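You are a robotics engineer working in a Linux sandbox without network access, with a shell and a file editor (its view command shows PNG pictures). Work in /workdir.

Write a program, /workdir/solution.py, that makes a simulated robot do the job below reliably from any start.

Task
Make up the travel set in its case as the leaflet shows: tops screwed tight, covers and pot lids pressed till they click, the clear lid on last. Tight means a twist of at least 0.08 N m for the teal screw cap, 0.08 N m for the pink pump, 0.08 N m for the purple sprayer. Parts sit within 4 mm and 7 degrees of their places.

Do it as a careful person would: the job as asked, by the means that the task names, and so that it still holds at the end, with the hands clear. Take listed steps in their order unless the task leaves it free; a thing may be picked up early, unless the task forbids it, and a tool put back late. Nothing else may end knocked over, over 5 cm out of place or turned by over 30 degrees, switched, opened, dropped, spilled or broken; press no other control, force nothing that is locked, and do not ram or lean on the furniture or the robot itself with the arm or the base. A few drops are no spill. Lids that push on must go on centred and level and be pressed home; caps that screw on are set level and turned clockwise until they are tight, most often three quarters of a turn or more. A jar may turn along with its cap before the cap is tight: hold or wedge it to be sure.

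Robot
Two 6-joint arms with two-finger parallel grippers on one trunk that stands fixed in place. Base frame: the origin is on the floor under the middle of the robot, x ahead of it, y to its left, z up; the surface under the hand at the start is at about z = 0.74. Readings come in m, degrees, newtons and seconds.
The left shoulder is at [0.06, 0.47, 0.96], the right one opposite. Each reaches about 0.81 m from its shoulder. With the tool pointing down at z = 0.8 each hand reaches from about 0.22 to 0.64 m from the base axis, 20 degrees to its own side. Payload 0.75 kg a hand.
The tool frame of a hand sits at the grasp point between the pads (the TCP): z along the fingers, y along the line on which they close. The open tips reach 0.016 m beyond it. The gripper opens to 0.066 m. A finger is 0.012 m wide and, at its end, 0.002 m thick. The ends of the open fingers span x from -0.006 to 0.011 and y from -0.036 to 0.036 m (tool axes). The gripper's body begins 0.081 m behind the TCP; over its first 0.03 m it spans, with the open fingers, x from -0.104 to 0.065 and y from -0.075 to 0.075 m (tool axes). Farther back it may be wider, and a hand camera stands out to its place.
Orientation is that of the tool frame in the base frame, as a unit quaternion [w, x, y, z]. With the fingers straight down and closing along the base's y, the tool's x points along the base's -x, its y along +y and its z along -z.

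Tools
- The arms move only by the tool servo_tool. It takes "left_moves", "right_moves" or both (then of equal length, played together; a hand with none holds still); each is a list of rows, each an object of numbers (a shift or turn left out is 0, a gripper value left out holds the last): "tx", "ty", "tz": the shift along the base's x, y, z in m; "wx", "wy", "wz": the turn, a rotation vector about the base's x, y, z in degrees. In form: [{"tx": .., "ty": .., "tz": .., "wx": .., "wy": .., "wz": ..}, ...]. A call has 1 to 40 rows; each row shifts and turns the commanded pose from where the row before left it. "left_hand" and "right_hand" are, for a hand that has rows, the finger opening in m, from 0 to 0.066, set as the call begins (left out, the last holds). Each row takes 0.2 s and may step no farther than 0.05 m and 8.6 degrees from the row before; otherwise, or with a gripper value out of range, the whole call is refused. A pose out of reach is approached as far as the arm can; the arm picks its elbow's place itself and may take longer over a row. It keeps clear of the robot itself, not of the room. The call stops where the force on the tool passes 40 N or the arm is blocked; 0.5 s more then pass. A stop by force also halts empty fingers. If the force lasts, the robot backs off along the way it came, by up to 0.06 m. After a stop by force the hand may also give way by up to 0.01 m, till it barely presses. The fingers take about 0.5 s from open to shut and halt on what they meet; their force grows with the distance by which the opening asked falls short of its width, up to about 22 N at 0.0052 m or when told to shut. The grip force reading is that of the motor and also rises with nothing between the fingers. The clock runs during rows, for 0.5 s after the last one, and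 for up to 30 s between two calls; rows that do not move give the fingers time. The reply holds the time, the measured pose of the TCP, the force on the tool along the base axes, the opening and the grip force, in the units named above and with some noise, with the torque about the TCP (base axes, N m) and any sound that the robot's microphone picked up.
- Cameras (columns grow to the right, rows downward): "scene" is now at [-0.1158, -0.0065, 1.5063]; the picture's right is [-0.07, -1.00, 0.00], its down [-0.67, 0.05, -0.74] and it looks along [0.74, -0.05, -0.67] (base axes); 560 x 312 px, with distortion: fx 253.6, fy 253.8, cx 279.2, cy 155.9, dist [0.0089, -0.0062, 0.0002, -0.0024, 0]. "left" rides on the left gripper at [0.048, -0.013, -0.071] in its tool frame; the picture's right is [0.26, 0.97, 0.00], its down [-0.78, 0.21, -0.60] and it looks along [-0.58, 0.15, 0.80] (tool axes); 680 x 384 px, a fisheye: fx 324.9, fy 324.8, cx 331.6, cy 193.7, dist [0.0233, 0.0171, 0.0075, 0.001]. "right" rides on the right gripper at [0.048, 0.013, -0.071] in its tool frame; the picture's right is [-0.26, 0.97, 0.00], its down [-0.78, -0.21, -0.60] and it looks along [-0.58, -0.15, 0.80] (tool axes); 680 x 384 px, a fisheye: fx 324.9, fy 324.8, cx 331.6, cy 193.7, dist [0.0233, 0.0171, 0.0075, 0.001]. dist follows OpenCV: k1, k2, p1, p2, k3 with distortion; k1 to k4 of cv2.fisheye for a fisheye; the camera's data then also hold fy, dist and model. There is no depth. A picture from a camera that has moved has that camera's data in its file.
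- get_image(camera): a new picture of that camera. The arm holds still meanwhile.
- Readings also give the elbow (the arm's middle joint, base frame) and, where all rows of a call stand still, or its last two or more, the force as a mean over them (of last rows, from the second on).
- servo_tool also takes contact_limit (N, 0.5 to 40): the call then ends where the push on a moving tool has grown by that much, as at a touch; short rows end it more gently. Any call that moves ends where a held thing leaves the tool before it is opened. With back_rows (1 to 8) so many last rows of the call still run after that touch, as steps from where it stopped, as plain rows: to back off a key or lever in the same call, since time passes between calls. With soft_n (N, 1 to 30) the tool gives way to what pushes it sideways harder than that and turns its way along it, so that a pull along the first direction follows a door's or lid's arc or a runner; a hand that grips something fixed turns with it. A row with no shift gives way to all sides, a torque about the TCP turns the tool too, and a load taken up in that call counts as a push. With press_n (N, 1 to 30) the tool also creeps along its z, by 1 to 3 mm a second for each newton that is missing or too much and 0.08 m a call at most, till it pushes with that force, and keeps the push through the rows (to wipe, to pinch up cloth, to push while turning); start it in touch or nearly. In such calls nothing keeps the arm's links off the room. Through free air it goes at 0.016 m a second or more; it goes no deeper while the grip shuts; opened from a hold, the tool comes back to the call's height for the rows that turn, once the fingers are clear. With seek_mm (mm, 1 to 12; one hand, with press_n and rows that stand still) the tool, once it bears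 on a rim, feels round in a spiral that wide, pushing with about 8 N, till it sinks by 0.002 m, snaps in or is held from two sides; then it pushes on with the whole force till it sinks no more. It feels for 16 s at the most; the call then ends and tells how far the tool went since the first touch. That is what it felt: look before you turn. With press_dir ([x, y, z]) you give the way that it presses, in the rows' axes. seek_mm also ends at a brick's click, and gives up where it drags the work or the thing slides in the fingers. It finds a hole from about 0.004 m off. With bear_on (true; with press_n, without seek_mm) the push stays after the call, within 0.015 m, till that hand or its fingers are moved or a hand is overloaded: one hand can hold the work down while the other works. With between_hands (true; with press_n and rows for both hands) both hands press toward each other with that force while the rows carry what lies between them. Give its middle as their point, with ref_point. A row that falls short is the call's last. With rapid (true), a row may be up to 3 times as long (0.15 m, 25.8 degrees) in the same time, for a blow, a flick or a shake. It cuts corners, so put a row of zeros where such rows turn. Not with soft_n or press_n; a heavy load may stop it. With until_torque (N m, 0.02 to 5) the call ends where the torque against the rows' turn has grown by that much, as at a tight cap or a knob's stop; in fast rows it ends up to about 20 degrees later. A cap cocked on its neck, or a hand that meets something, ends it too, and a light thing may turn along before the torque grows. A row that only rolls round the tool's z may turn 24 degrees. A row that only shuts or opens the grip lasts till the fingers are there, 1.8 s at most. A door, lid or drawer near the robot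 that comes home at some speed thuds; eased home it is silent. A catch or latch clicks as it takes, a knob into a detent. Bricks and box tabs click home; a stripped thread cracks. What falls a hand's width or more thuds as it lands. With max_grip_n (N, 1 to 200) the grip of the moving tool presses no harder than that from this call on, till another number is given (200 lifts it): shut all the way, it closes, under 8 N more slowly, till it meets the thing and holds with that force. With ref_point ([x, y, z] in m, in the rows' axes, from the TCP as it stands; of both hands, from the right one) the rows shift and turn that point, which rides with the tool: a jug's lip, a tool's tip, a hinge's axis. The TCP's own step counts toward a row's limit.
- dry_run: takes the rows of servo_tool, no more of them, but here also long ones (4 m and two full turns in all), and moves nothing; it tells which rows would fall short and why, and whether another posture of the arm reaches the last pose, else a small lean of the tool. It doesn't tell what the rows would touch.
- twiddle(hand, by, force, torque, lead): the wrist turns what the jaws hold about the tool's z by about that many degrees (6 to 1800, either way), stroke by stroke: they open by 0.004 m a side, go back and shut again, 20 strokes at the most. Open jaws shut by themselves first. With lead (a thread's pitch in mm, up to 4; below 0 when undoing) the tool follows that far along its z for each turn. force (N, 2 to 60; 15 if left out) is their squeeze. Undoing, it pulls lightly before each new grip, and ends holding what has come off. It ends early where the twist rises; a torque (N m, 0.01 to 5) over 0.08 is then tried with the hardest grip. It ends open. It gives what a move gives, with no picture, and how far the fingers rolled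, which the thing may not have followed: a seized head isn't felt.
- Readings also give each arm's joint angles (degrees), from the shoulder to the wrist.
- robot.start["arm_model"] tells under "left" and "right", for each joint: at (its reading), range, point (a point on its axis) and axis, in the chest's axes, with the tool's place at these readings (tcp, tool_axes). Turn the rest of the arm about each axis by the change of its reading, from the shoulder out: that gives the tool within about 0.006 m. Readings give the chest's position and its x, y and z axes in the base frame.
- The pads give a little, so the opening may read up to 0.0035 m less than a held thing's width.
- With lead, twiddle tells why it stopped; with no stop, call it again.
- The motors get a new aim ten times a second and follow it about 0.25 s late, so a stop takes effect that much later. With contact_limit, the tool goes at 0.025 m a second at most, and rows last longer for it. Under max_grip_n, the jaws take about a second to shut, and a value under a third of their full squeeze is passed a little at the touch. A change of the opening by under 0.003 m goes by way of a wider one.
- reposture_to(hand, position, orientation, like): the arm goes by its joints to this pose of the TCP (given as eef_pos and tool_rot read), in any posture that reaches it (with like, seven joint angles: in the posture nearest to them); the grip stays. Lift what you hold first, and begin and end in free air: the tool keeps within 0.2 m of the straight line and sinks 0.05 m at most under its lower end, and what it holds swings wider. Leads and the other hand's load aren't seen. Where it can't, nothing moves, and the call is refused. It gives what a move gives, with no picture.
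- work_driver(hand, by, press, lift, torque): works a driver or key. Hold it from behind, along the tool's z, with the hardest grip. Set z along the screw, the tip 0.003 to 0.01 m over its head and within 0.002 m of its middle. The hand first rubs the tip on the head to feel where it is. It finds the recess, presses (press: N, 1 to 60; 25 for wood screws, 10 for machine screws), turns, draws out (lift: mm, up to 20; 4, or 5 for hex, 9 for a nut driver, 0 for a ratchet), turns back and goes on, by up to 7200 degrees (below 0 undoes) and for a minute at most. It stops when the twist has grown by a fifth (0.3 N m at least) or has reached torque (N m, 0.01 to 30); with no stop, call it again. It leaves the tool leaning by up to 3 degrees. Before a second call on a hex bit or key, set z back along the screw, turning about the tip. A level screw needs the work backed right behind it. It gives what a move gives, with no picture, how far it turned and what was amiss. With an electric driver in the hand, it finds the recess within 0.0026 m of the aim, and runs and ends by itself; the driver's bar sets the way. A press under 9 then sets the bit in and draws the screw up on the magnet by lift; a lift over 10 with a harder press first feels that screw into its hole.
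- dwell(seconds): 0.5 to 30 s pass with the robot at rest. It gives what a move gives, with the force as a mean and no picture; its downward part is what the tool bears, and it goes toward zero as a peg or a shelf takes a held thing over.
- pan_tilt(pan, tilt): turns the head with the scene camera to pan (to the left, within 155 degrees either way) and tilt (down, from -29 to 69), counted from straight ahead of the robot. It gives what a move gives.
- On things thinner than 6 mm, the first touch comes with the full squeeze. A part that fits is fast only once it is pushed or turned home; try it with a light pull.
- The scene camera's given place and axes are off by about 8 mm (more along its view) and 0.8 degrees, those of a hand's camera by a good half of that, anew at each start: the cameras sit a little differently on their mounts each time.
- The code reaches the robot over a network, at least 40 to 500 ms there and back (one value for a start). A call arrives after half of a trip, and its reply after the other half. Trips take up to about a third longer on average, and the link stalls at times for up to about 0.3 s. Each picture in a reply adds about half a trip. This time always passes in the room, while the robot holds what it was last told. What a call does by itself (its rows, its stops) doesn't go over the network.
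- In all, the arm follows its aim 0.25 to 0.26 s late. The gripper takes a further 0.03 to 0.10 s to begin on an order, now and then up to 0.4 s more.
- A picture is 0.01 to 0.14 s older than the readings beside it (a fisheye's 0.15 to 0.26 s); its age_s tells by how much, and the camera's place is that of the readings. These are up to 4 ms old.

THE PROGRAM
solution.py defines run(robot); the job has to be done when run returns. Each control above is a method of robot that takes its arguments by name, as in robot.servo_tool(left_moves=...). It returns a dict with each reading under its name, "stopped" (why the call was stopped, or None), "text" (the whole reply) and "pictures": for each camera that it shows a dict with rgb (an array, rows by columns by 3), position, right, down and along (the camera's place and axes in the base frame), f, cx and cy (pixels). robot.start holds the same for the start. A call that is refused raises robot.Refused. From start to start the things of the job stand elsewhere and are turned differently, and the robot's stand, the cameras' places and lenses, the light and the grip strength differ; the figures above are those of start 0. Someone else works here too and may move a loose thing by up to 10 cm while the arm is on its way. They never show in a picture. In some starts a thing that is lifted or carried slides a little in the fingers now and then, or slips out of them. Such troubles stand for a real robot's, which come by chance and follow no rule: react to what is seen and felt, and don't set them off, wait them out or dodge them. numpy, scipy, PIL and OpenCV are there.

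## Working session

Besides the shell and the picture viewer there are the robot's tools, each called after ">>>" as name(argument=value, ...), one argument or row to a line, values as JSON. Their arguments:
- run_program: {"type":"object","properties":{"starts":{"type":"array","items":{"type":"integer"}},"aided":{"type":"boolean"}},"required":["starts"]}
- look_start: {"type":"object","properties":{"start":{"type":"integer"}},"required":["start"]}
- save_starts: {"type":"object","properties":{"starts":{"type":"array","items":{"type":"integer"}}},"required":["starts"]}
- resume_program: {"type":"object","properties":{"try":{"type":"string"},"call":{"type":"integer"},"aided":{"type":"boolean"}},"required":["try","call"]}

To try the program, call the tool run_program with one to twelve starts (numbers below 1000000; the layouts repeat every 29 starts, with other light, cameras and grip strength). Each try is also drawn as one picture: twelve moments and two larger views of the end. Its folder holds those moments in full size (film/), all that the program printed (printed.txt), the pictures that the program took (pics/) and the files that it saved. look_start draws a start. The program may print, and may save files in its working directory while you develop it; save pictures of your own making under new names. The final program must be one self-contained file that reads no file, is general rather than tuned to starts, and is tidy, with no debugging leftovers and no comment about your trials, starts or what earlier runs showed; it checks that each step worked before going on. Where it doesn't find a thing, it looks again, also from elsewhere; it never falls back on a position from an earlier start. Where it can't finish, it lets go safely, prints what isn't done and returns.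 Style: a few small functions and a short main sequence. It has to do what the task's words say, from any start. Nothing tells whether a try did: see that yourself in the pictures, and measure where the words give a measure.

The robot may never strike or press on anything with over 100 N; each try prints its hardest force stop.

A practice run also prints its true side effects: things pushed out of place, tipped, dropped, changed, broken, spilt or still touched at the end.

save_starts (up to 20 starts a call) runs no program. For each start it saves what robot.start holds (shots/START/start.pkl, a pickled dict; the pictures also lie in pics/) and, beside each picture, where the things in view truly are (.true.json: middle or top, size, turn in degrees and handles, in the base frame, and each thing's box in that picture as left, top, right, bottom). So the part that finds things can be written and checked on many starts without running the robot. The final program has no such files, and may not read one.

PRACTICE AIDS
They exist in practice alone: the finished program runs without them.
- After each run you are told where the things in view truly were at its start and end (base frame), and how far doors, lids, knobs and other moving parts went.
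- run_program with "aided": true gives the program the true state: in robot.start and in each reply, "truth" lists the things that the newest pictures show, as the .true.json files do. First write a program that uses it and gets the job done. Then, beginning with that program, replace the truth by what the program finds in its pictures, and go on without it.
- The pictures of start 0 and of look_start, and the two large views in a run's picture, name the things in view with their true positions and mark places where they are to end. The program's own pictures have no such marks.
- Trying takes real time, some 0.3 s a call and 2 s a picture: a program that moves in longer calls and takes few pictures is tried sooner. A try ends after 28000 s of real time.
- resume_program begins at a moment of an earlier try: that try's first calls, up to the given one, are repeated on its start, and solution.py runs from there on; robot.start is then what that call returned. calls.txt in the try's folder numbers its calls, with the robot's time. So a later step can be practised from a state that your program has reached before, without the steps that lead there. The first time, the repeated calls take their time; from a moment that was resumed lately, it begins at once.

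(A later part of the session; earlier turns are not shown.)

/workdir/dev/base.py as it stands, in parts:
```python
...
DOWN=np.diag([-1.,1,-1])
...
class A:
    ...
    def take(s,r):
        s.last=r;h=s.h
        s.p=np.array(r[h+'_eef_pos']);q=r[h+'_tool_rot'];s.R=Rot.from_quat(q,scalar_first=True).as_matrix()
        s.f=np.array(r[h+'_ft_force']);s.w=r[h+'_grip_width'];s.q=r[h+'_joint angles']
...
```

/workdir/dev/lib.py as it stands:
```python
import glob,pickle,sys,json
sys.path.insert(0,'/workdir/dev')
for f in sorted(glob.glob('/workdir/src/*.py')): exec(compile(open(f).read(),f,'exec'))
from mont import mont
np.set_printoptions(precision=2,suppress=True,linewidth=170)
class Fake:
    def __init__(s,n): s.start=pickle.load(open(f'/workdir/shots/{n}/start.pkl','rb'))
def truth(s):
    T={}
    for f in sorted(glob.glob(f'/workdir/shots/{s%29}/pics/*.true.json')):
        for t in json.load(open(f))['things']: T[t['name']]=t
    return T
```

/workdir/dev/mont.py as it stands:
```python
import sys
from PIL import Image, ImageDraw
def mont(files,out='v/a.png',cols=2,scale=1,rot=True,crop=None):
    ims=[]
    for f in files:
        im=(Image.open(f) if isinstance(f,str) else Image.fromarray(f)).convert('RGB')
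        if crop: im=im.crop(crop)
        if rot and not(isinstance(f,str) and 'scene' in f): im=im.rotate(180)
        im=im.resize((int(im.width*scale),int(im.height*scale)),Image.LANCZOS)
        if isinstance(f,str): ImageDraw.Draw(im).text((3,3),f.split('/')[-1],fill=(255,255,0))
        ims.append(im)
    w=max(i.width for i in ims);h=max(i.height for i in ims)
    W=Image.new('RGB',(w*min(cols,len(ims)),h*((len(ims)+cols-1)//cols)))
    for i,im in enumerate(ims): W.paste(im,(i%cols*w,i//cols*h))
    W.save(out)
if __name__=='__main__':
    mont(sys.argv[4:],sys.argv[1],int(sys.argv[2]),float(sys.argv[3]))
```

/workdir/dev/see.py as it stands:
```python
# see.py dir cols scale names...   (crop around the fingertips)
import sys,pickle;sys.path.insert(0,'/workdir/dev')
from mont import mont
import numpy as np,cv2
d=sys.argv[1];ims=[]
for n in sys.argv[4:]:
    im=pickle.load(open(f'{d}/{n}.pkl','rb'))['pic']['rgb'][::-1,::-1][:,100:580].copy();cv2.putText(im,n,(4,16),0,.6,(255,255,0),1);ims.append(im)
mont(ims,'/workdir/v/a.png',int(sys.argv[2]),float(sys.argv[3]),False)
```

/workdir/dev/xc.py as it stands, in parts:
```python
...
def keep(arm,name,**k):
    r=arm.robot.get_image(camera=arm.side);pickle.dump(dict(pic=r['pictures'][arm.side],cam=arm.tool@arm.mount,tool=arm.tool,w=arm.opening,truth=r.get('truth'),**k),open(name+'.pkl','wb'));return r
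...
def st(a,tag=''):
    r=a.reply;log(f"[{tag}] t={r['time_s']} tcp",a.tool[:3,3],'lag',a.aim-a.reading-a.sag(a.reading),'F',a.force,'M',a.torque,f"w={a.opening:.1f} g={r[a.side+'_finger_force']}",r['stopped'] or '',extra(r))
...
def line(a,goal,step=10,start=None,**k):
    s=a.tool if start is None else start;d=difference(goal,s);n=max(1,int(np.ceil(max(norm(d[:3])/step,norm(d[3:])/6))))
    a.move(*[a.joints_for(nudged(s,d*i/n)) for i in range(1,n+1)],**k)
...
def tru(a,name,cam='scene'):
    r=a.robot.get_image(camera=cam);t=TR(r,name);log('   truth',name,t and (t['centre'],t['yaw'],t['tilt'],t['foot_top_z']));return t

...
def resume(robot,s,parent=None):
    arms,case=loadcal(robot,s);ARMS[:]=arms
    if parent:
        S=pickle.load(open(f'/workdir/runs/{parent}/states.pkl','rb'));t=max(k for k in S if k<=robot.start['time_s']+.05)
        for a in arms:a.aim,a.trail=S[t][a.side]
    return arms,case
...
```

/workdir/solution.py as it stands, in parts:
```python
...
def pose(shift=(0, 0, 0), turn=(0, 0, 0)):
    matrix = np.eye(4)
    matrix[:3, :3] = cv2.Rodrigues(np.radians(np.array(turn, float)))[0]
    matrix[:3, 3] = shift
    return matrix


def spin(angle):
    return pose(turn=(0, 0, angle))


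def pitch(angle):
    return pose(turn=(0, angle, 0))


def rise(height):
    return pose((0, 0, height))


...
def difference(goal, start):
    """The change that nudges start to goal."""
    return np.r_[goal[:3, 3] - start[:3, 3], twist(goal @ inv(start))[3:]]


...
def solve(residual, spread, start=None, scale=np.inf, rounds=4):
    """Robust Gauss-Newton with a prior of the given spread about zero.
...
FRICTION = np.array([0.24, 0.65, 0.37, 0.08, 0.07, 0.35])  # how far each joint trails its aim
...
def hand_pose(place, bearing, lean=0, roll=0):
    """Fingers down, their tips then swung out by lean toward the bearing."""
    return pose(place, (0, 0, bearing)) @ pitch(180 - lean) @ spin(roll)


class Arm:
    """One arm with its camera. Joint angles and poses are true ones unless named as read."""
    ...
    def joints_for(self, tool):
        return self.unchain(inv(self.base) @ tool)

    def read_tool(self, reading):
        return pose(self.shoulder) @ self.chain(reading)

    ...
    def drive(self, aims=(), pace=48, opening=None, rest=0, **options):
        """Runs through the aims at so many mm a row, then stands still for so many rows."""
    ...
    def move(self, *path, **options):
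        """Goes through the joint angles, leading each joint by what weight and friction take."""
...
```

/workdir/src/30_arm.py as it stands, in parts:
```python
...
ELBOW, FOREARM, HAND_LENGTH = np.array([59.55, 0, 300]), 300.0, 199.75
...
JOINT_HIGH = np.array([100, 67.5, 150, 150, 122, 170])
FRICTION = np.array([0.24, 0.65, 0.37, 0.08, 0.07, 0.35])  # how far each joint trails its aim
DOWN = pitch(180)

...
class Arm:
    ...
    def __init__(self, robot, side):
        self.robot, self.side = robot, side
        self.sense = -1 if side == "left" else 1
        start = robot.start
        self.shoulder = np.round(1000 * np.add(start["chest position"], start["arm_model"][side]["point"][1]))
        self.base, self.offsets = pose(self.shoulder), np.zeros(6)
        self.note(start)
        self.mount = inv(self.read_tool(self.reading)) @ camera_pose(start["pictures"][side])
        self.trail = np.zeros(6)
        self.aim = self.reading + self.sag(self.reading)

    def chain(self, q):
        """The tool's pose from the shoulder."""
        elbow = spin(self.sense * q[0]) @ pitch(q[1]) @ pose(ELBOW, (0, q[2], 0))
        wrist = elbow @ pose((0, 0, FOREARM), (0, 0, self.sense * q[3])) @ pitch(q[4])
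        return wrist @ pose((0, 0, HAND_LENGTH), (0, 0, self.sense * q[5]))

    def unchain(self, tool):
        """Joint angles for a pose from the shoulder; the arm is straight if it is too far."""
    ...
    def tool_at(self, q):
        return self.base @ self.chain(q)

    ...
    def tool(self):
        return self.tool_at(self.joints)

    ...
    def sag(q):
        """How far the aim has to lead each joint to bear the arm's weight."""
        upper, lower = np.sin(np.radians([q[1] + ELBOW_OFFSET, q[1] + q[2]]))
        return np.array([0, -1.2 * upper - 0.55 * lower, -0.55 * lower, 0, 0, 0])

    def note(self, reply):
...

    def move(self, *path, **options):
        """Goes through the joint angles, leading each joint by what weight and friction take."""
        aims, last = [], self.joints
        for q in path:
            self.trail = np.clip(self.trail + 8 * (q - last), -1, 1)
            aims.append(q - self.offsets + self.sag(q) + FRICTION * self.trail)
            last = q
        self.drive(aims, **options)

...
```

```bash
cd /workdir && cat > dev/e7.py <<'E'
def run(robot):
    (L,R),case=resume(robot,13);a=L;D=[]
    def rec(tag): D.append((tag,a.reply['time_s'],a.aim.copy(),a.reading.copy(),a.force,a.torque))
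    W=case@pose((27,56,0));G=rise(54)@pitch(180-25)
    a.move(a.joints_for(hand_pose((400,250,960),0,25)),a.joints_for(rise(120)@W@G));line(a,rise(60)@W@G)
    a.drive([a.aim-a.trail*FRICTION*.8],rest=5)
    base=a.aim.copy();rng=np.random.default_rng(0);I=np.eye(6)
    for v in('plain','rest','tiny','kick6','kick2','side'):
        for k in range(20):
            q=base+rng.normal(0,.25,6)*[0,0,0,1,1,0]
            if v=='plain':a.drive([q])
            if v=='rest':a.drive([q],rest=4)
            if v=='tiny':a.drive([q,q+.02*I[5],q,q+.02*I[5],q])
            if v=='kick6':a.drive([q+4*I[5],q])
            if v=='kick2':a.drive([q-.5*I[1],q+.4*I[1],q-.5*I[1],q])
            if v=='side':a.drive([q-1.2*(I[3]+I[4]),q])
            rec(v)
    pickle.dump(D,open('D.pkl','wb'))
E
cat src/*.py dev/xc.py dev/e7.py > solution.py
cat > dev/a23.py <<'E'
exec(open('/workdir/dev/lib.py').read())
D=pickle.load(open(sys.argv[1]+'/D.pkl','rb'));a=Arm(Fake(13),'left')
for v in dict.fromkeys(d[0] for d in D):
    S=[d for d in D if d[0]==v];lag=np.array([d[2]-d[3] for d in S])
    E=np.array([difference(a.read_tool(d[3]),a.read_tool(d[2])) for d in S]);R=spin(-47)[:3,:3];E=np.c_[E[:,:3]@R,E[:,3:]@R]
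    print(v,'mean',lag.mean(0),'std',lag.std(0),'cart',E.std(0)[:3],'step',np.diff(E,axis=0).std(0)[:3])
    dA=np.diff([d[2] for d in S],axis=0);dQ=np.diff([d[3] for d in S],axis=0)
    for j in(3,4):print('   ',j,np.polyfit(dA[:,j],dQ[:,j],1),lag[:,j])
E
```

```text
(no output)
```

>>> resume_program(
  try="runs/007_start13",
  call=42,
)

```text
start 13: the program ran to its end; ended at 238 s after 123 calls; force stops 0; side effects: none; picture: runs/011_start13/film.png
truly, at the start (base frame, m): teal travel bottle middle [0.438, 0.265, 0.79], turned 176.0 degrees; pink travel bottle middle [0.318, 0.446, 0.757], turned -11.0 degrees; purple travel bottle middle [0.321, 0.153, 0.79], turned -61.0 degrees; yellow travel pot middle [0.29, 0.278, 0.766], turned -70.0 degrees; green travel pot middle [0.41, 0.211, 0.768], turned 93.0 degrees; clear case lid middle [0.517, 0.396, 0.816], turned 5.0 degrees; teal screw cap middle [0.315, -0.05, 0.757], turned -60.0 degrees; pink pump middle [0.367, 0.048, 0.76], turned 127.0 degrees; purple sprayer middle [0.519, -0.312, 0.76], turned 149.0 degrees; pink pump cover middle [0.314, -0.31, 0.762], turned -133.0 degrees; purple sprayer cover middle [0.488, -0.388, 0.753], turned -171.0 degrees; yellow pot lid middle [0.441, -0.375, 0.753], turned 105.0 degrees; green pot lid middle [0.358, -0.12, 0.756], turned 54.0 degrees; brown felt board middle [0.455, 0.018, 0.771], turned -90.0 degrees; travel case middle [0.495, 0.018, 0.764], turned -90.0 degrees
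truly, at the end (base frame, m): teal travel bottle middle [0.438, 0.265, 0.79], turned 176.0 degrees; pink travel bottle middle [0.318, 0.446, 0.757], turned -11.0 degrees; purple travel bottle middle [0.321, 0.153, 0.79], turned -61.0 degrees; yellow travel pot middle [0.29, 0.278, 0.766], turned -70.0 degrees; green travel pot middle [0.41, 0.211, 0.768], turned 93.0 degrees; clear case lid middle [0.517, 0.396, 0.816], turned 5.0 degrees; teal screw cap middle [0.315, -0.05, 0.757], turned -60.0 degrees; pink pump middle [0.367, 0.048, 0.76], turned 127.0 degrees; purple sprayer middle [0.519, -0.312, 0.76], turned 149.0 degrees; pink pump cover middle [0.314, -0.31, 0.762], turned -133.0 degrees; purple sprayer cover middle [0.488, -0.388, 0.753], turned -171.0 degrees; yellow pot lid middle [0.441, -0.375, 0.753], turned 105.0 degrees; green pot lid middle [0.358, -0.12, 0.756], turned 54.0 degrees; travel case middle [0.495, 0.018, 0.764], turned -90.0 degrees; brown felt board middle [0.455, 0.018, 0.771], turned -90.0 degrees; travel set leaflet middle [0.743, -0.006, 0.873], turned -94.0 degrees
```

```bash
cd /workdir && python dev/a23.py runs/011_start13
```

```text
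plain mean [ 0.14 -1.77  0.06 -0.3  -0.48  0.24] std [0.02 0.03 0.15 0.2  0.21 0.07] cart [0.75 0.57 1.17] step [0.96 0.8  0.59]
    3 [ 0.34 -0.  ] [-0.32 -0.66 -0.53 -0.   -0.58 -0.22  0.02 -0.14 -0.36 -0.29 -0.39 -0.61 -0.39 -0.22 -0.04 -0.24 -0.41 -0.38 -0.03 -0.18]
    4 [0.04 0.02] [-0.32 -0.44 -0.44 -0.47 -0.41 -0.16 -0.63 -0.14 -0.82 -0.71 -0.42 -0.7  -0.87 -0.61 -0.62 -0.25 -0.2  -0.59 -0.44 -0.29]
rest mean [ 0.13 -1.74  0.25 -0.39 -0.58  0.34] std [0.01 0.01 0.07 0.19 0.22 0.06] cart [0.62 0.51 0.47] step [0.79 0.62 0.5 ]
    3 [ 0.47 -0.  ] [-0.52 -0.51  0.   -0.16 -0.29 -0.39 -0.66 -0.37 -0.35 -0.4  -0.41 -0.48 -0.26 -0.71 -0.68 -0.12 -0.1  -0.33 -0.63 -0.4 ]
    4 [ 0.62 -0.03] [-0.96 -0.78 -0.35 -0.81 -0.64 -0.44 -0.17 -0.28 -0.39 -0.57 -0.19 -0.71 -0.64 -0.95 -0.76 -0.68 -0.54 -0.48 -0.59 -0.71]
tiny mean [ 0.13 -1.74  0.23 -0.37 -0.58  0.31] std [0.01 0.01 0.08 0.18 0.22 0.06] cart [0.59 0.49 0.46] step [0.91 0.7  0.52]
    3 [0.59 0.  ] [-0.19 -0.46 -0.25 -0.47 -0.41 -0.49 -0.11 -0.53 -0.61 -0.09 -0.3  -0.26 -0.42 -0.6  -0.35 -0.31 -0.68 -0.61 -0.05 -0.2 ]
    4 [ 0.1  -0.01] [-0.49 -0.56 -0.78 -0.87 -0.48 -0.26 -0.33 -0.89 -0.55 -0.93 -0.35 -0.29 -0.54 -0.68 -0.39 -0.31 -0.87 -0.65 -0.9  -0.57]
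kick6 mean [ 0.12 -1.74  0.31 -0.28 -0.59 -0.01] std [0.01 0.01 0.06 0.11 0.2  0.17] cart [0.61 0.31 0.34] step [0.81 0.48 0.4 ]
    3 [ 0.74 -0.01] [-0.35 -0.06 -0.21 -0.43 -0.21 -0.5  -0.16 -0.33 -0.29 -0.37 -0.44 -0.2  -0.3  -0.2  -0.23 -0.38 -0.17 -0.38 -0.18 -0.23]
    4 [0.95 0.01] [-0.4  -0.34 -0.56 -0.22 -0.44 -0.79 -0.51 -0.4  -0.73 -0.66 -0.68 -0.64 -1.01 -0.53 -0.75 -0.99 -0.66 -0.43 -0.58 -0.57]
kick2 mean [ 0.12 -1.7   0.17 -0.27 -0.55  0.32] std [0.01 0.03 0.18 0.11 0.2  0.13] cart [0.76 0.27 1.03] step [0.91 0.34 0.92]
    3 [ 0.61 -0.01] [-0.34 -0.27 -0.43 -0.14 -0.15 -0.3  -0.3  -0.1  -0.27 -0.17 -0.29 -0.43 -0.33 -0.36 -0.14 -0.22 -0.44 -0.37 -0.11 -0.34]
    4 [0.98 0.02] [-0.38 -0.24 -0.45 -0.43 -0.43 -0.3  -0.54 -0.44 -0.46 -0.57 -0.7  -0.78 -0.59 -1.1  -0.65 -0.61 -0.77 -0.52 -0.3  -0.81]
side mean [ 0.11 -1.64  0.04 -0.07 -0.46  0.34] std [0.01 0.01 0.16 0.12 0.23 0.04] cart [0.76 0.37 0.93] step [1.11 0.47 0.68]
    3 [ 0.78 -0.01] [-0.1  -0.07 -0.15  0.06  0.09  0.12  0.11 -0.24 -0.01 -0.33 -0.19 -0.09 -0.12 -0.11 -0.08  0.04 -0.19  0.05 -0.15 -0.06]
    4 [ 0.61 -0.01] [-0.64 -0.22 -0.81 -0.28 -0.74 -0.4  -0.36 -0.6  -0.65 -0.69 -0.2   0.01 -0.25 -0.39 -0.51 -0.92 -0.3  -0.29 -0.51 -0.47]
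```

```bash
cd /workdir && sed -n 1,200p dev/base.py | grep -n "cp\b\|cR" | head; cat > dev/a24.py <<'E'
exec(open('/workdir/dev/lib.py').read())
from scipy.optimize import least_squares
K=np.radians([43,265,227,78,37,10.4])
def pts(a,q):
    el=spin(a.sense*q[0])@pitch(q[1])@pose(ELBOW);T=a.chain(q)
    return np.array([el[2,3],(T@rise(-HAND_LENGTH))[2,3],T[2,3],100*T[2,0]])/1000
def G(a,q): return np.array([(pts(a,q+.01*e)-pts(a,q))/np.radians(.01) for e in np.eye(6)])
DS=[]
for s in (1,2,6,13):
    log,_=pickle.load(open(f'/workdir/runs/005_start{s}/log.pkl','rb'))
    for h in('left','right'):
        a=Arm(Fake(s),h);T0=a.read_tool(a.reading);S=[e for e in log if e['h']==h];rows=[]
        for p,e in zip(S,S[1:]):
            q=np.array(e['q']);q=np.delete(q,2) if len(q)==7 else q;d=e['qc']-p['qc']
            T=a.read_tool(e['qc']);T[:3,:3]=T[:3,:3]@T0[:3,:3].T@DOWN[:3,:3]
            if q[2]>45: rows.append((T,q,np.sign(d),np.abs(d)>3,G(a,q)))
        DS.append((a,rows))
def res(x,out=False):
    R=[]
    for i,(a,rows) in enumerate(DS):
        y=x[11+9*i:20+9*i]
        for T,q,sg,m,g in rows:
            lag=a.unchain(pose(y[:3]-a.shoulder)@T)-q
            t=g@x[:4]/K*np.r_[1,1,x[4:7],1]
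            R.append((lag-t-sg*(y[3:]+np.r_[0,x[7:11],0]*np.abs(t)))*m)
    return np.array(R) if out else np.ravel(R)
r=least_squares(res,np.r_[5,8,4,0,1,1,1,0,0,0,0,np.zeros(72)],loss='soft_l1',f_scale=.2);print(r.x[:11]);print(r.x[11:].reshape(8,9));print(res(r.x,1).std(0))
for i,(a,rows) in enumerate(DS):
    T=a.read_tool(a.reading);T[:3,:3]=DOWN[:3,:3];T[:3,3]+=r.x[11+9*i:14+9*i];print(T[:3,3],a.unchain(pose(-a.shoulder)@T)-a.reading-G(a,a.reading)@r.x[:4]/K*np.r_[1,1,r.x[4:7],1])
E
python dev/a24.py
```

```text
10:        s.r=robot;s.h=h;s.take(robot.start); s.cp,s.cR=s.p.copy(),s.R.copy()
16:        R=s.cR if R is None else R;p=np.array(p,float)
17:        d=p-s.cp;w=Rot.from_matrix(R@s.cR.T).as_rotvec(degrees=True)
24:        s.take(r);s.cp,s.cR=p,R
[ 5.64  7.7   3.28 -0.08  0.63  0.7   0.09  0.41 -3.09  0.43 -5.66]
[[-0.47  0.49 11.74  0.28  0.16  2.03 -0.03  0.24  0.46]
 [-0.03  0.14  9.73  0.19  0.1   2.    0.1   0.26  0.29]
 [ 0.61 -0.64 10.52  0.34  0.16  2.14 -0.    0.22  0.47]
 [ 1.28 -0.06  9.29  0.32  0.17  1.93  0.01  0.17  0.38]
 [ 1.03 -1.16 11.47  0.18  0.15  2.05  0.13  0.21  0.49]
 [-0.21 -0.76 10.07  0.25  0.1   2.1   0.15  0.35  0.32]
 [-0.05  0.14  8.23  0.34  0.18  2.12  0.04  0.26  0.43]
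 [ 0.39 -0.1  11.31  0.17  0.1   2.06  0.02  0.24  0.36]]
[0.09 0.09 0.16 0.2  0.18 0.22]
[ 280.32   70.07 1069.63] [ 0.06  0.46 -0.46 -0.09  0.52  0.35]
[ 416.8  -272.14 1050.84] [ 0.02  0.27 -0.19  0.01  0.34  0.21]
[ 335.3   112.92 1000.7 ] [-0.01  0.24  0.05  0.01  0.11  0.27]
[ 378.85 -177.43 1000.03] [-0.13  0.29  0.05  0.02  0.14  0.14]
[341.6   93.01 976.97] [-0.02  0.39 -0.19  0.02  0.36  0.24]
[ 306.58 -177.01 1089.01] [-0.1   0.3  -0.48  0.1   0.6   0.22]
[ 316.59  158.97 1084.79] [-0.01  0.4  -0.12  0.01  0.15  0.08]
[ 332.27 -119.45 1047.86] [-0.05  0.45 -0.47 -0.    0.55  0.26]
```

```bash
cd /workdir && python - <<'E'
s=open('dev/a24.py').read()
s=s.replace("np.r_[0,x[7:11],0]","np.r_[0,x[7],0,0,0,0]").replace("g@x[:4]/K*np.r_[1,1,x[4:7],1]","g[:,:3]@x[:3]/K*np.r_[1,1,x[4:7],1]")
exec(s)
for i,(a,rows) in enumerate(DS[:2]):
    for T,q,sg,m,g in rows:
        lag=a.unchain(pose(r.x[11+9*i:14+9*i]-a.shoulder)@T)-q
        if m[4]:print(q,lag,sg[[2,4]],g[4,2].round(2))
E
```

```text
[ 5.87  7.32  3.55 -1.07  0.58  0.75  0.06  0.39 -1.   -2.45 -2.33]
[[-0.48  0.51 11.76  0.28  0.18  0.34 -0.01  0.07  0.45]
 [-0.06  0.11  9.74  0.19  0.13  0.31  0.12  0.09  0.28]
 [ 0.61 -0.63 10.38  0.34  0.19  0.46  0.03  0.05  0.45]
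 [ 1.27 -0.09  9.27  0.32  0.2   0.24  0.04  0.02  0.37]
 [ 0.98 -1.15 11.42  0.18  0.17  0.39  0.16  0.08  0.48]
 [-0.3  -0.78 10.03  0.25  0.13  0.38  0.17  0.17  0.3 ]
 [-0.04  0.16  8.2   0.34  0.2   0.44  0.07  0.08  0.42]
 [ 0.31 -0.07 11.28  0.17  0.13  0.39  0.04  0.13  0.35]]
[0.09 0.09 0.17 0.2  0.19 0.22]
[ 280.31   70.09 1069.66] [ 0.06  0.46 -0.5  -0.04  0.52  0.34]
[ 416.77 -272.16 1050.84] [ 0.02  0.28 -0.22  0.03  0.34  0.2 ]
[ 335.3   112.93 1000.55] [-0.02  0.25  0.03  0.05  0.09  0.26]
[ 378.83 -177.46 1000.01] [-0.13  0.3   0.02  0.05  0.14  0.13]
[341.55  93.01 976.91] [-0.02  0.39 -0.22  0.06  0.35  0.24]
[ 306.49 -177.03 1088.97] [-0.09  0.29 -0.49  0.14  0.6   0.21]
[ 316.6   158.98 1084.76] [-0.01  0.41 -0.15  0.05  0.15  0.07]
[ 332.19 -119.42 1047.82] [-0.04  0.45 -0.49  0.04  0.55  0.26]
[ 46.4  26.8  81.1   8.4  36.3 138.6] [ 0.27 -2.16 -0.26  0.16  0.16  0.5 ] [ 1. -1.] -0.12
[ 53.7  11.1 101.9 -39.9  52.3 -42. ] [ 0.3  -1.78 -0.05 -0.21  0.01 -0.2 ] [1. 1.] -0.02
[  69.5   37.7   59.7  -41.1   64.5 -144.2] [ 0.09 -0.8  -0.9   0.18  0.04 -0.14] [-1.  1.] -0.04
[ 54.9  15.4 105.1 -53.8  41.6 -41.5] [-0.26 -1.94  0.06 -0.1  -0.31  0.24] [ 1. -1.] -0.01
[ 39.7   6.1 113.9 -25.9  23.9 -65.1] [-0.31 -1.66  0.05  0.27 -0.8  -0.08] [ 1. -1.] -0.1
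[  40.6   27.7   74.7   -7.3   47.  -127.5] [ 0.22 -0.43 -1.33  0.67  0.02 -0.43] [-1.  1.] -0.1
[46.3 17.4 93.1  5.4 55.  15.3] [-0.14 -1.87 -0.11 -0.18 -0.25  0.87] [ 1. -1.] -0.05
[46.2 17.4 95.9 28.9 32.1 85.8] [ 0.21 -0.66 -0.23  0.23  0.11  0.62] [ 1. -1.] -0.09
[ 30.8  19.   98.2  49.8  21.1 153.4] [-0.47 -0.74 -0.1   0.24  0.29  0.34] [ 1. -1.] -0.07
[  26.9   21.5   91.8   30.9   33.2 -154.2] [-0.28 -0.85 -0.83  0.91  0.2  -0.85] [-1.  1.] -0.09
[ 57.6  16.6  97.3  -8.9  25.6 137.9] [ 0.33 -1.99 -0.47 -0.01  0.71  0.72] [ 1. -1.] -0.13
[ -6.8 -21.6 112.8   0.   89.7  -6.9] [-0.42 -0.76 -0.66 -0.05  0.5  -0.25] [1. 1.] 0.0
[ 68.5  26.6  81.1 -21.6  46.2 132. ] [-0.04 -0.72 -0.93 -0.35  0.11 -0.23] [-1.  1.] -0.08
[ 52.4  15.3 108.4  41.7  16.2  58. ] [-0.03 -1.63 -0.3   0.21  0.12 -0.16] [ 1. -1.] -0.09
[ 43.8  18.9  84.7 -14.3  53.1 -71.1] [-0.19 -0.84 -0.36 -0.27 -0.37  0.02] [-1.  1.] -0.08
[ 62.   20.1  86.9 -50.9  45.6 -91.9] [ 0.01 -0.53 -0.09 -0.66 -0.37  0.19] [ 1. -1.] -0.04
[  71.8   28.    89.1  -61.4   39.8 -156.9] [ 0.12 -0.63 -0.01 -0.18 -0.02 -0.58] [ 1. -1.] -0.01
[ 56.6  22.4  81.4 -11.7  67.1  22.8] [-0.14 -1.92 -0.84 -0.17  0.29  0.51] [-1.  1.] -0.03
[ 31.2  14.1  98.6  14.6  50.8 -59.4] [-0.17 -1.69 -0.47 -0.19  0.12  0.85] [ 1. -1.] -0.05
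[ 43.7  21.7 100.2  65.6  22.6  64. ] [ 0.09 -0.48 -0.45 -0.17  0.18  0.49] [ 1. -1.] -0.02
[  36.8   30.5   65.4    7.9   53.4 -142.1] [-0.3  -0.74 -0.84  0.15 -0.11 -0.36] [-1.  1.] -0.1
[ 43.1  30.5  72.2   1.7  70.  -19.5] [ 0.41 -1.84  0.19 -0.21 -0.16  0.76] [1. 1.] -0.03
[ 59.5  43.7  49.3 -18.   62.4 164.8] [ 0.13 -1.08 -0.27 -0.21 -0.53  0.55] [-1. -1.] -0.08
[ 39.7  21.5  93.8  29.7  21.4 161.8] [-0.25 -1.99 -0.24  0.25 -0.19  0.18] [ 1. -1.] -0.11
[  41.    17.3   88.1  -12.6   39.7 -108.5] [ 0.18 -1.9  -0.91 -0.04 -0.2  -0.37] [-1.  1.] -0.11
[ 37.1  31.2  69.5   4.   75.6 -50.9] [-0.38 -0.36 -1.41  0.23  0.45  0.23] [-1.  1.] -0.01
[  47.6   29.1   77.9  -23.1   42.2 -101.2] [ 0.24 -2.32 -0.08 -0.3  -0.15 -0.35] [ 1. -1.] -0.09
[61.1 30.8 69.3 -7.4 72.  69.3] [ 0.09 -0.39 -1.3  -0.01  0.46  0.13] [-1.  1.] -0.03
[55.9 31.1 67.1 -6.3 76.  21.8] [-0.18 -0.34 -1.49 -0.12  0.6  -0.28] [-1.  1.] -0.02
[52.1 22.1 88.7 15.9 45.  75.8] [-0.41 -2.01 -0.13  0.3  -0.21  0.32] [ 1. -1.] -0.08
[ 26.7  21.4  97.6  55.8  27.5 167.9] [-0.39 -2.05  0.04  0.9  -0.05 -0.21] [ 1. -1.] -0.04
[  4.9 -21.8 113.    0.3  89.8   4.8] [-0.12 -0.69 -0.37 -0.28  0.03 -0.06] [1. 1.] 0.0
```

```bash
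cd /workdir && python - <<'E'
s=open('src/30_arm.py').read()
s=s.replace("FRICTION = np.array([0.24, 0.65, 0.37, 0.08, 0.07, 0.35])  # how far each joint trails its aim\n","STIFFNESS = np.radians([43, 300, 300, 150, 150, 10.4])  # N m per degree\n")
s=s.replace('''        self.aim = self.reading + self.sag(self.reading)

    def chain''','''        self.aim = self.unchain(pose(self.chain(self.reading)[:3, 3] + (0, 0, 10)) @ DOWN)

    def chain''')
s=s.replace('''        return np.array([0, -1.2 * upper - 0.55 * lower, -0.55 * lower, 0, 0, 0])
''','''        return np.array([0, -1.11 * upper - 0.75 * lower, -0.52 * lower, 0, 0, 0])

    def friction(self, q):
        """How far each joint trails its aim when it moves."""
        return np.array([0.25, 0.17 + 0.39 * abs(self.sag(q)[1]), 0.37, 0.08, 0.08, 0.38])

    def jacobian(self, q, point=(0, 0, 0)):
        """Shift and turn of a point of the tool (columns) for a degree of each joint (rows)."""
        here = self.tool_at(q) @ pose(point)
        return np.array([difference(self.tool_at(q + step) @ pose(point), here) for step in np.eye(6) / 100]) * 100
''')
s=s.replace('''    def move(self, *path, **options):
        """Goes through the joint angles, leading each joint by what weight and friction take."""''','''    def move(self, *path, push=0, **options):
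        """Goes through the joint angles, leading each by what weight, friction and a push downward take."""''')
s=s.replace("aims.append(q - self.offsets + self.sag(q) + FRICTION * self.trail)","give = -push * np.degrees(self.jacobian(q)[:, 2]) / 1000 / STIFFNESS if push else 0\n            aims.append(q - self.offsets + self.sag(q) + self.friction(q) * self.trail + give)")
open('src/30_arm.py','w').write(s)
exec(open('/workdir/dev/lib.py').read())
d,case=pickle.load(open('dev/cal13.pkl','rb'));pickle.dump((d,case),open('dev/cal13_old.pkl','wb'))
for h in d:
    a=Arm(Fake(13),h);q=a.reading;u,l=np.sin(np.radians([q[1]+11.31,q[1]+q[2]]));T0=a.chain(q+[0,-1.2*u-.55*l,-.55*l,0,0,0]);T1=a.chain(a.aim)
    o=list(d[h]);T=a.chain(o[3]);T[:3,3]+=T1[:3,3]-T0[:3,3];T[:3,:3]=T[:3,:3]@T0[:3,:3].T@T1[:3,:3];print(o[3],a.unchain(T));o[3]=a.unchain(T);d[h]=o
pickle.dump((d,case),open('dev/cal13.pkl','wb'))
E
cat >> dev/xc.py <<'E'
def settle(a,goal,n=6,tol=.45,point=(0,0,0)):
    E=[];P=pose(point)
    for i in range(n+1):
        d=difference(goal@P,a.tool@P);E.append(d[:3].round(1))
        if norm(d[:2])<tol or i==n: break
        J=a.jacobian(a.joints,point)[3:][:,[0,1,5]];q=a.aim+np.r_[0,0,0,np.linalg.solve(J.T,np.r_[d[:2]*.8,0])]
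        a.drive([q+[0,0,0,0,0,1.5*(-1)**i],q])
    log('  settle',*E,d[3:])
def grip(h,bearing,lean): return rise(h)@spin(bearing)@pitch(180-lean)@pose((-3.5,0,-9))
E
cat > dev/e8.py <<'E'
def run(robot):
    (L,R),case=resume(robot,13);a=L;N='teal travel bottle'
    obj=pose((438,265,748),(0,0,176+180));G=rise(54)@pitch(180-25)
    a.move(a.joints_for(rise(130)@obj@G),opening=60)
    line(a,obj@G);settle(a,obj@G)
    a.drive(rest=1,opening=0);st(a,'shut')
    line(a,rise(80)@obj@G);keep(a,'lift')
    W=case@pose((27,56,0))
    a.move(a.joints_for(rise(50)@W@G));line(a,rise(15)@W@G);line(a,rise(4)@W@G);settle(a,rise(4)@W@G,point=(0,0,50));keep(a,'hover')
    for z in(-3,-10,-20,-28):line(a,rise(z)@W@G,pace=4);st(a,z)
    tru(a,N,'left')
    a.drive(rest=1,opening=50);line(a,rise(80)@W@G);keep(a,'after');tru(a,N);tru(a,'travel case')
    N='teal screw cap';obj=pose((315,-50,748));G=grip(12,-64,20)
    a.move(a.joints_for(rise(140)@obj@G),opening=45);line(a,rise(30)@obj@G);keep(a,'cap_pre');line(a,obj@G);settle(a,obj@G);keep(a,'cap_at')
    a.drive(rest=1,opening=0);st(a,'shut');keep(a,'cap_shut');line(a,rise(130)@obj@G);keep(a,'cap_lift');tru(a,N,'left')
    W=W@rise(58);G=grip(12,0,20)
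    a.move(a.joints_for(rise(40)@W@G));line(a,rise(15)@W@G);line(a,rise(4)@W@G);settle(a,rise(4)@W@G);keep(a,'cap_hover');tru(a,N,'left')
    R.move(R.joints_for(hand_pose((450,-20,870),50,45)),rest=2);keep(R,'side0')
    for z in(0,-3,-6,-9,-12):line(a,rise(z)@W@G,pace=4);st(a,z);tru(a,N,'left')
    keep(a,'cap_on');keep(R,'side1')
E
cat src/*.py dev/xc.py dev/e8.py > solution.py
cat > dev/lg <<'E'
#!/bin/bash
d=$(ls -d /workdir/runs/* | tail -1); cut -c1-${1:-330} $d/log.txt | sed -E 's/ +/ /g; s/\[ /[/g; s/ \]/]/g'
E
chmod +x dev/lg
```

```text
[  1.25 -24.21 116.94  -2.64  85.06  -0.74] [  1.56 -24.   116.73  -2.91  85.3   -0.32]
[ -0.42 -24.19 116.99   0.62  85.29   0.06] [ -0.14 -24.   117.15   0.25  85.21   0.68]
```

>>> resume_program(
  try="runs/007_start13",
  call=42,
  aided=true,
)

```text
start 13: the program ran to its end; ended at 146 s after 65 calls; force stops 0; side effects: tk teal cap is still touched; tk teal cap does not stay where it was left; picture: runs/012_start13/film.png
truly, at the start (base frame, m): teal travel bottle middle [0.438, 0.265, 0.79], turned 176.0 degrees; pink travel bottle middle [0.318, 0.446, 0.757], turned -11.0 degrees; purple travel bottle middle [0.321, 0.153, 0.79], turned -61.0 degrees; yellow travel pot middle [0.29, 0.278, 0.766], turned -70.0 degrees; green travel pot middle [0.41, 0.211, 0.768], turned 93.0 degrees; clear case lid middle [0.517, 0.396, 0.816], turned 5.0 degrees; teal screw cap middle [0.315, -0.05, 0.757], turned -60.0 degrees; pink pump middle [0.367, 0.048, 0.76], turned 127.0 degrees; purple sprayer middle [0.519, -0.312, 0.76], turned 149.0 degrees; pink pump cover middle [0.314, -0.31, 0.762], turned -133.0 degrees; purple sprayer cover middle [0.488, -0.388, 0.753], turned -171.0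 degrees; yellow pot lid middle [0.441, -0.375, 0.753], turned 105.0 degrees; green pot lid middle [0.358, -0.12, 0.756], turned 54.0 degrees; brown felt board middle [0.455, 0.018, 0.771], turned -90.0 degrees; travel case middle [0.495, 0.018, 0.764], turned -90.0 degrees
truly, at the end (base frame, m): teal travel bottle middle [0.523, 0.073, 0.796], turned 179.0 degrees; pink travel bottle middle [0.318, 0.446, 0.757], turned -11.0 degrees; purple travel bottle middle [0.321, 0.153, 0.79], turned -61.0 degrees; yellow travel pot middle [0.29, 0.278, 0.766], turned -70.0 degrees; green travel pot middle [0.41, 0.211, 0.768], turned 93.0 degrees; clear case lid middle [0.517, 0.396, 0.816], turned 5.0 degrees; teal screw cap middle [0.522, 0.073, 0.842], turned 0.0 degrees; pink pump middle [0.367, 0.048, 0.76], turned 127.0 degrees; purple sprayer middle [0.519, -0.313, 0.76], turned 149.0 degrees; pink pump cover middle [0.314, -0.31, 0.762], turned -133.0 degrees; purple sprayer cover middle [0.488, -0.388, 0.753], turned -171.0 degrees; yellow pot lid middle [0.441, -0.375, 0.753], turned 104.0 degrees; green pot lid middle [0.358, -0.12, 0.756], turned 54.0 degrees; travel case middle [0.496, 0.018, 0.764], turned -90.0 degrees; brown felt board middle [0.455, 0.018, 0.771], turned -90.0 degrees; travel set leaflet middle [0.743, -0.006, 0.873], turned -94.0 degrees
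```

```bash
cd /workdir && dev/lg; python dev/see.py runs/012_start13 4 0.9 cap_pre cap_at cap_shut cap_lift cap_hover cap_on side0 side1; tail -1 runs/012_start13/calls.txt
```

```text
 settle [1.1 0.8 1.1] [-0.7 -1.2 1.4] [1.1 0. 2.6] [0.2 0.6 2.3] [1.1 -0.4 2.7] [-0.3 -0.6 2.] [0.4 -0.5 2.4] [-0.07 0.3 0.29]
[shut] t=90.7 tcp [437.2 264.96 799.22] lag [0.21 0.29 -0. -0.41 0.26 0.34] F [-1.6 0.2 -0.5] M [-0.02 0. -0.01] w=33.9 g=33.0 
 settle [1.2 1.5 -1.1] [1.7 -2.4 2.9] [0.9 -0.4 3.] [-0.8 0.9 2.3] [0.1 -1.2 2.8] [0.2 -0.8 3.] [0.3 0.7 3.] [0.21 0.14 0.43]
[-3] t=104.9 tcp [521.64 73.22 832.31] lag [-0.21 1.12 -0.73 -0.24 0.5 0.63] F [-1.9 2.8 0.5] M [0.03 0. -0.01] w=33.9 g=33.5 
[-10] t=106.0 tcp [522.01 73.15 829.39] lag [-0.21 1.38 -0.41 -0.38 -0.19 0.54] F [-6.6 4.4 4.9] M [0.15 0.1 0.05] w=33.9 g=33.2 
[-20] t=107.6 tcp [522.78 72.43 828.9] lag [-0.31 2.28 0.34 -0.03 -0.63 0.52] F [-8.6 4.1 17.2] M [0.37 0.37 0.07] w=33.9 g=33.0 
[-28] t=109.5 tcp [523.05 72.26 828.7] lag [-0.48 3.07 0.23 0.38 -1.09 0.28] F [-12.6 9.7 21.4] M [0.37 0.31 0.08] w=33.9 g=33.4 
 truth teal travel bottle ([0.524, 0.073, 0.82], 180.0, 0, [0.778, 0.862])
 truth teal travel bottle ([0.523, 0.074, 0.796], 179.0, 0, [0.754, 0.838])
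 truth travel case ([0.496, 0.018, 0.764], -90.0, 0, [0.748, 0.78])
 settle [2.2 -1.8 0.7] [-0.3 -0.1 0.2] [0.36 0.13 -0.63]
[shut] t=123.0 tcp [315.25 -49.75 769.55] lag [-0.29 0.87 -0.32 -0.08 -0.44 0.04] F [-1.9 4.2 0.5] M [-0.06 -0.04 0.04] w=23.8 g=33.0 
 truth teal screw cap ([0.314, -0.048, 0.889], -64.0, 2, [0.879, 0.899])
 settle [-0.2 -1.8 -1.7] [0.8 1. -0.8] [0.6 -0.3 0.7] [-0.8 0.9 0.7] [0.2 -0.4 1.7] [0.21 0.07 0.17]
 truth teal screw cap ([0.521, 0.075, 0.851], 0.0, 2, [0.842, 0.861])
[0] t=141.6 tcp [521.59 74.34 861.17] lag [0.28 1.24 -0.88 -0.23 0.33 0.59] F [-1.2 0.7 1.5] M [0.04 0.04 -0.01] w=23.8 g=33.0 
 truth teal screw cap ([0.52, 0.075, 0.851], 0.0, 2, [0.841, 0.86])
[-3] t=142.6 tcp [522.48 73.14 861.43] lag [0.28 1.42 -0.64 -0.28 0.28 0.52] F [-0.4 0.4 1.3] M [0.05 0.04 -0.04] w=23.8 g=32.9 
 truth teal screw cap ([0.521, 0.073, 0.851], 0.0, 2, [0.841, 0.86])
[-6] t=143.6 tcp [522.41 72.93 857.63] lag [0.27 1.24 -0.42 -0.34 0.05 0.65] F [-0.8 1.3 1.7] M [0.02 0.02 -0.02] w=23.8 g=32.7 
 truth teal screw cap ([0.521, 0.073, 0.847], 0.0, 2, [0.838, 0.857])
[-9] t=144.8 tcp [522.36 73.37 854.31] lag [0.27 1.34 -0.19 -0.2 0.25 0.47] F [0.6 -0.7 1.5] M [0.03 0.01 -0.01] w=23.8 g=33.2 
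 truth teal screw cap ([0.521, 0.074, 0.844], 0.0, 2, [0.834, 0.853])
[-12] t=145.8 tcp [523.02 72.22 852.29] lag [0.26 1.35 -0.41 -0.26 0.46 0.3] F [0.2 0. 1.] M [-0.03 0.05 0.] w=23.8 g=33.2 
 truth teal screw cap ([0.522, 0.072, 0.842], 0.0, 3, [0.832, 0.852])
107 146.3 s get_image
```

View /workdir/v/a.png

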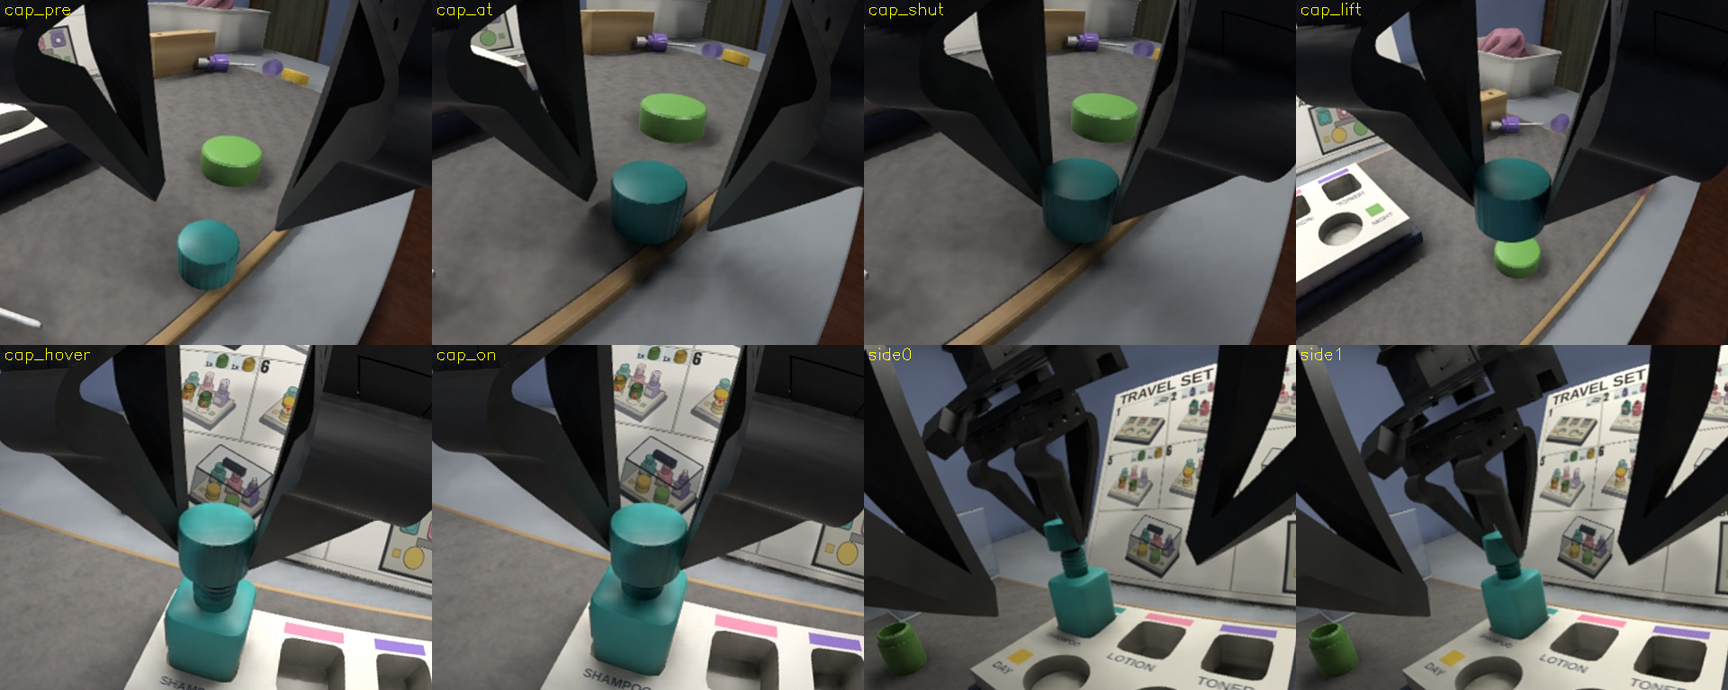

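```bash
cd /workdir && cat > dev/e9.py <<'E'
def run(robot):
    (L,R),case=resume(robot,13,'012_start13');a=L;N='teal screw cap'
    G=grip(12,0,20);W=a.tool@inv(G);W=pose((523.6,73,W[2,3]))
    for i in range(3):
        W[2,3]=(a.tool@inv(G))[2,3]-1;a.move(a.joints_for(W@G),push=3);st(a,'push');tru(a,N,'left')
    for s in range(9):
        for b in(-20,-40,-60,-80):
            W[2,3]=(a.tool@inv(G))[2,3]-.3
            a.move(*[a.joints_for(W@spin(x)@G) for x in(b+13,b+7,b)],push=3,rest=2);st(a,f'{s} {b}')
            if abs(a.torque[2])>.25: break
        tru(a,N,'left');tru(a,'travel case','right')
        if abs(a.torque[2])>.25: break
        a.move(a.joints);a.drive(rest=1,opening=42);W[2,3]+=.3
        a.move(*[a.joints_for(W@spin(x)@G) for x in range(-72,1,8)]);settle(a,W@G,2,.8);a.drive(rest=1,opening=0);st(a,'regrip')
    keep(a,'cap_on');keep(R,'side1')
    a.move(a.joints);a.drive(rest=1,opening=42);line(a,rise(40)@a.tool);keep(a,'after');keep(R,'side2');tru(a,N,'left')
E
cat src/*.py dev/xc.py dev/e9.py > solution.py
```

```text
(no output)
```

>>> resume_program(
  try="runs/012_start13",
  call=107,
  aided=true,
)

```text
start 13: the program ran to its end; ended at 282 s after 116 calls; force stops 0; side effects: none; picture: runs/013_start13/film.png
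truly, at the start (base frame, m): teal travel bottle middle [0.438, 0.265, 0.79], turned 176.0 degrees; pink travel bottle middle [0.318, 0.446, 0.757], turned -11.0 degrees; purple travel bottle middle [0.321, 0.153, 0.79], turned -61.0 degrees; yellow travel pot middle [0.29, 0.278, 0.766], turned -70.0 degrees; green travel pot middle [0.41, 0.211, 0.768], turned 93.0 degrees; clear case lid middle [0.517, 0.396, 0.816], turned 5.0 degrees; teal screw cap middle [0.315, -0.05, 0.757], turned -60.0 degrees; pink pump middle [0.367, 0.048, 0.76], turned 127.0 degrees; purple sprayer middle [0.519, -0.312, 0.76], turned 149.0 degrees; pink pump cover middle [0.314, -0.31, 0.762], turned -133.0 degrees; purple sprayer cover middle [0.488, -0.388, 0.753], turned -171.0 degrees; yellow pot lid middle [0.441, -0.375, 0.753], turned 105.0 degrees; green pot lid middle [0.358, -0.12, 0.756], turned 54.0 degrees; brown felt board middle [0.455, 0.018, 0.771], turned -90.0 degrees; travel case middle [0.495, 0.018, 0.764], turned -90.0 degrees
truly, at the end (base frame, m): teal travel bottle middle [0.522, 0.073, 0.796], turned 177.0 degrees; pink travel bottle middle [0.318, 0.446, 0.757], turned -11.0 degrees; purple travel bottle middle [0.321, 0.153, 0.79], turned -61.0 degrees; yellow travel pot middle [0.29, 0.278, 0.765], turned -70.0 degrees; green travel pot middle [0.41, 0.211, 0.768], turned 93.0 degrees; clear case lid middle [0.517, 0.396, 0.816], turned 5.0 degrees; teal screw cap middle [0.522, 0.073, 0.832], turned 2.0 degrees; pink pump middle [0.367, 0.048, 0.76], turned 127.0 degrees; purple sprayer middle [0.519, -0.312, 0.76], turned 149.0 degrees; pink pump cover middle [0.314, -0.31, 0.762], turned -133.0 degrees; purple sprayer cover middle [0.488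, -0.388, 0.753], turned -171.0 degrees; yellow pot lid middle [0.441, -0.375, 0.753], turned 104.0 degrees; green pot lid middle [0.358, -0.12, 0.756], turned 54.0 degrees; travel case middle [0.495, 0.017, 0.764], turned -90.0 degrees; brown felt board middle [0.455, 0.018, 0.771], turned -90.0 degrees; travel set leaflet middle [0.743, -0.006, 0.873], turned -94.0 degrees
```

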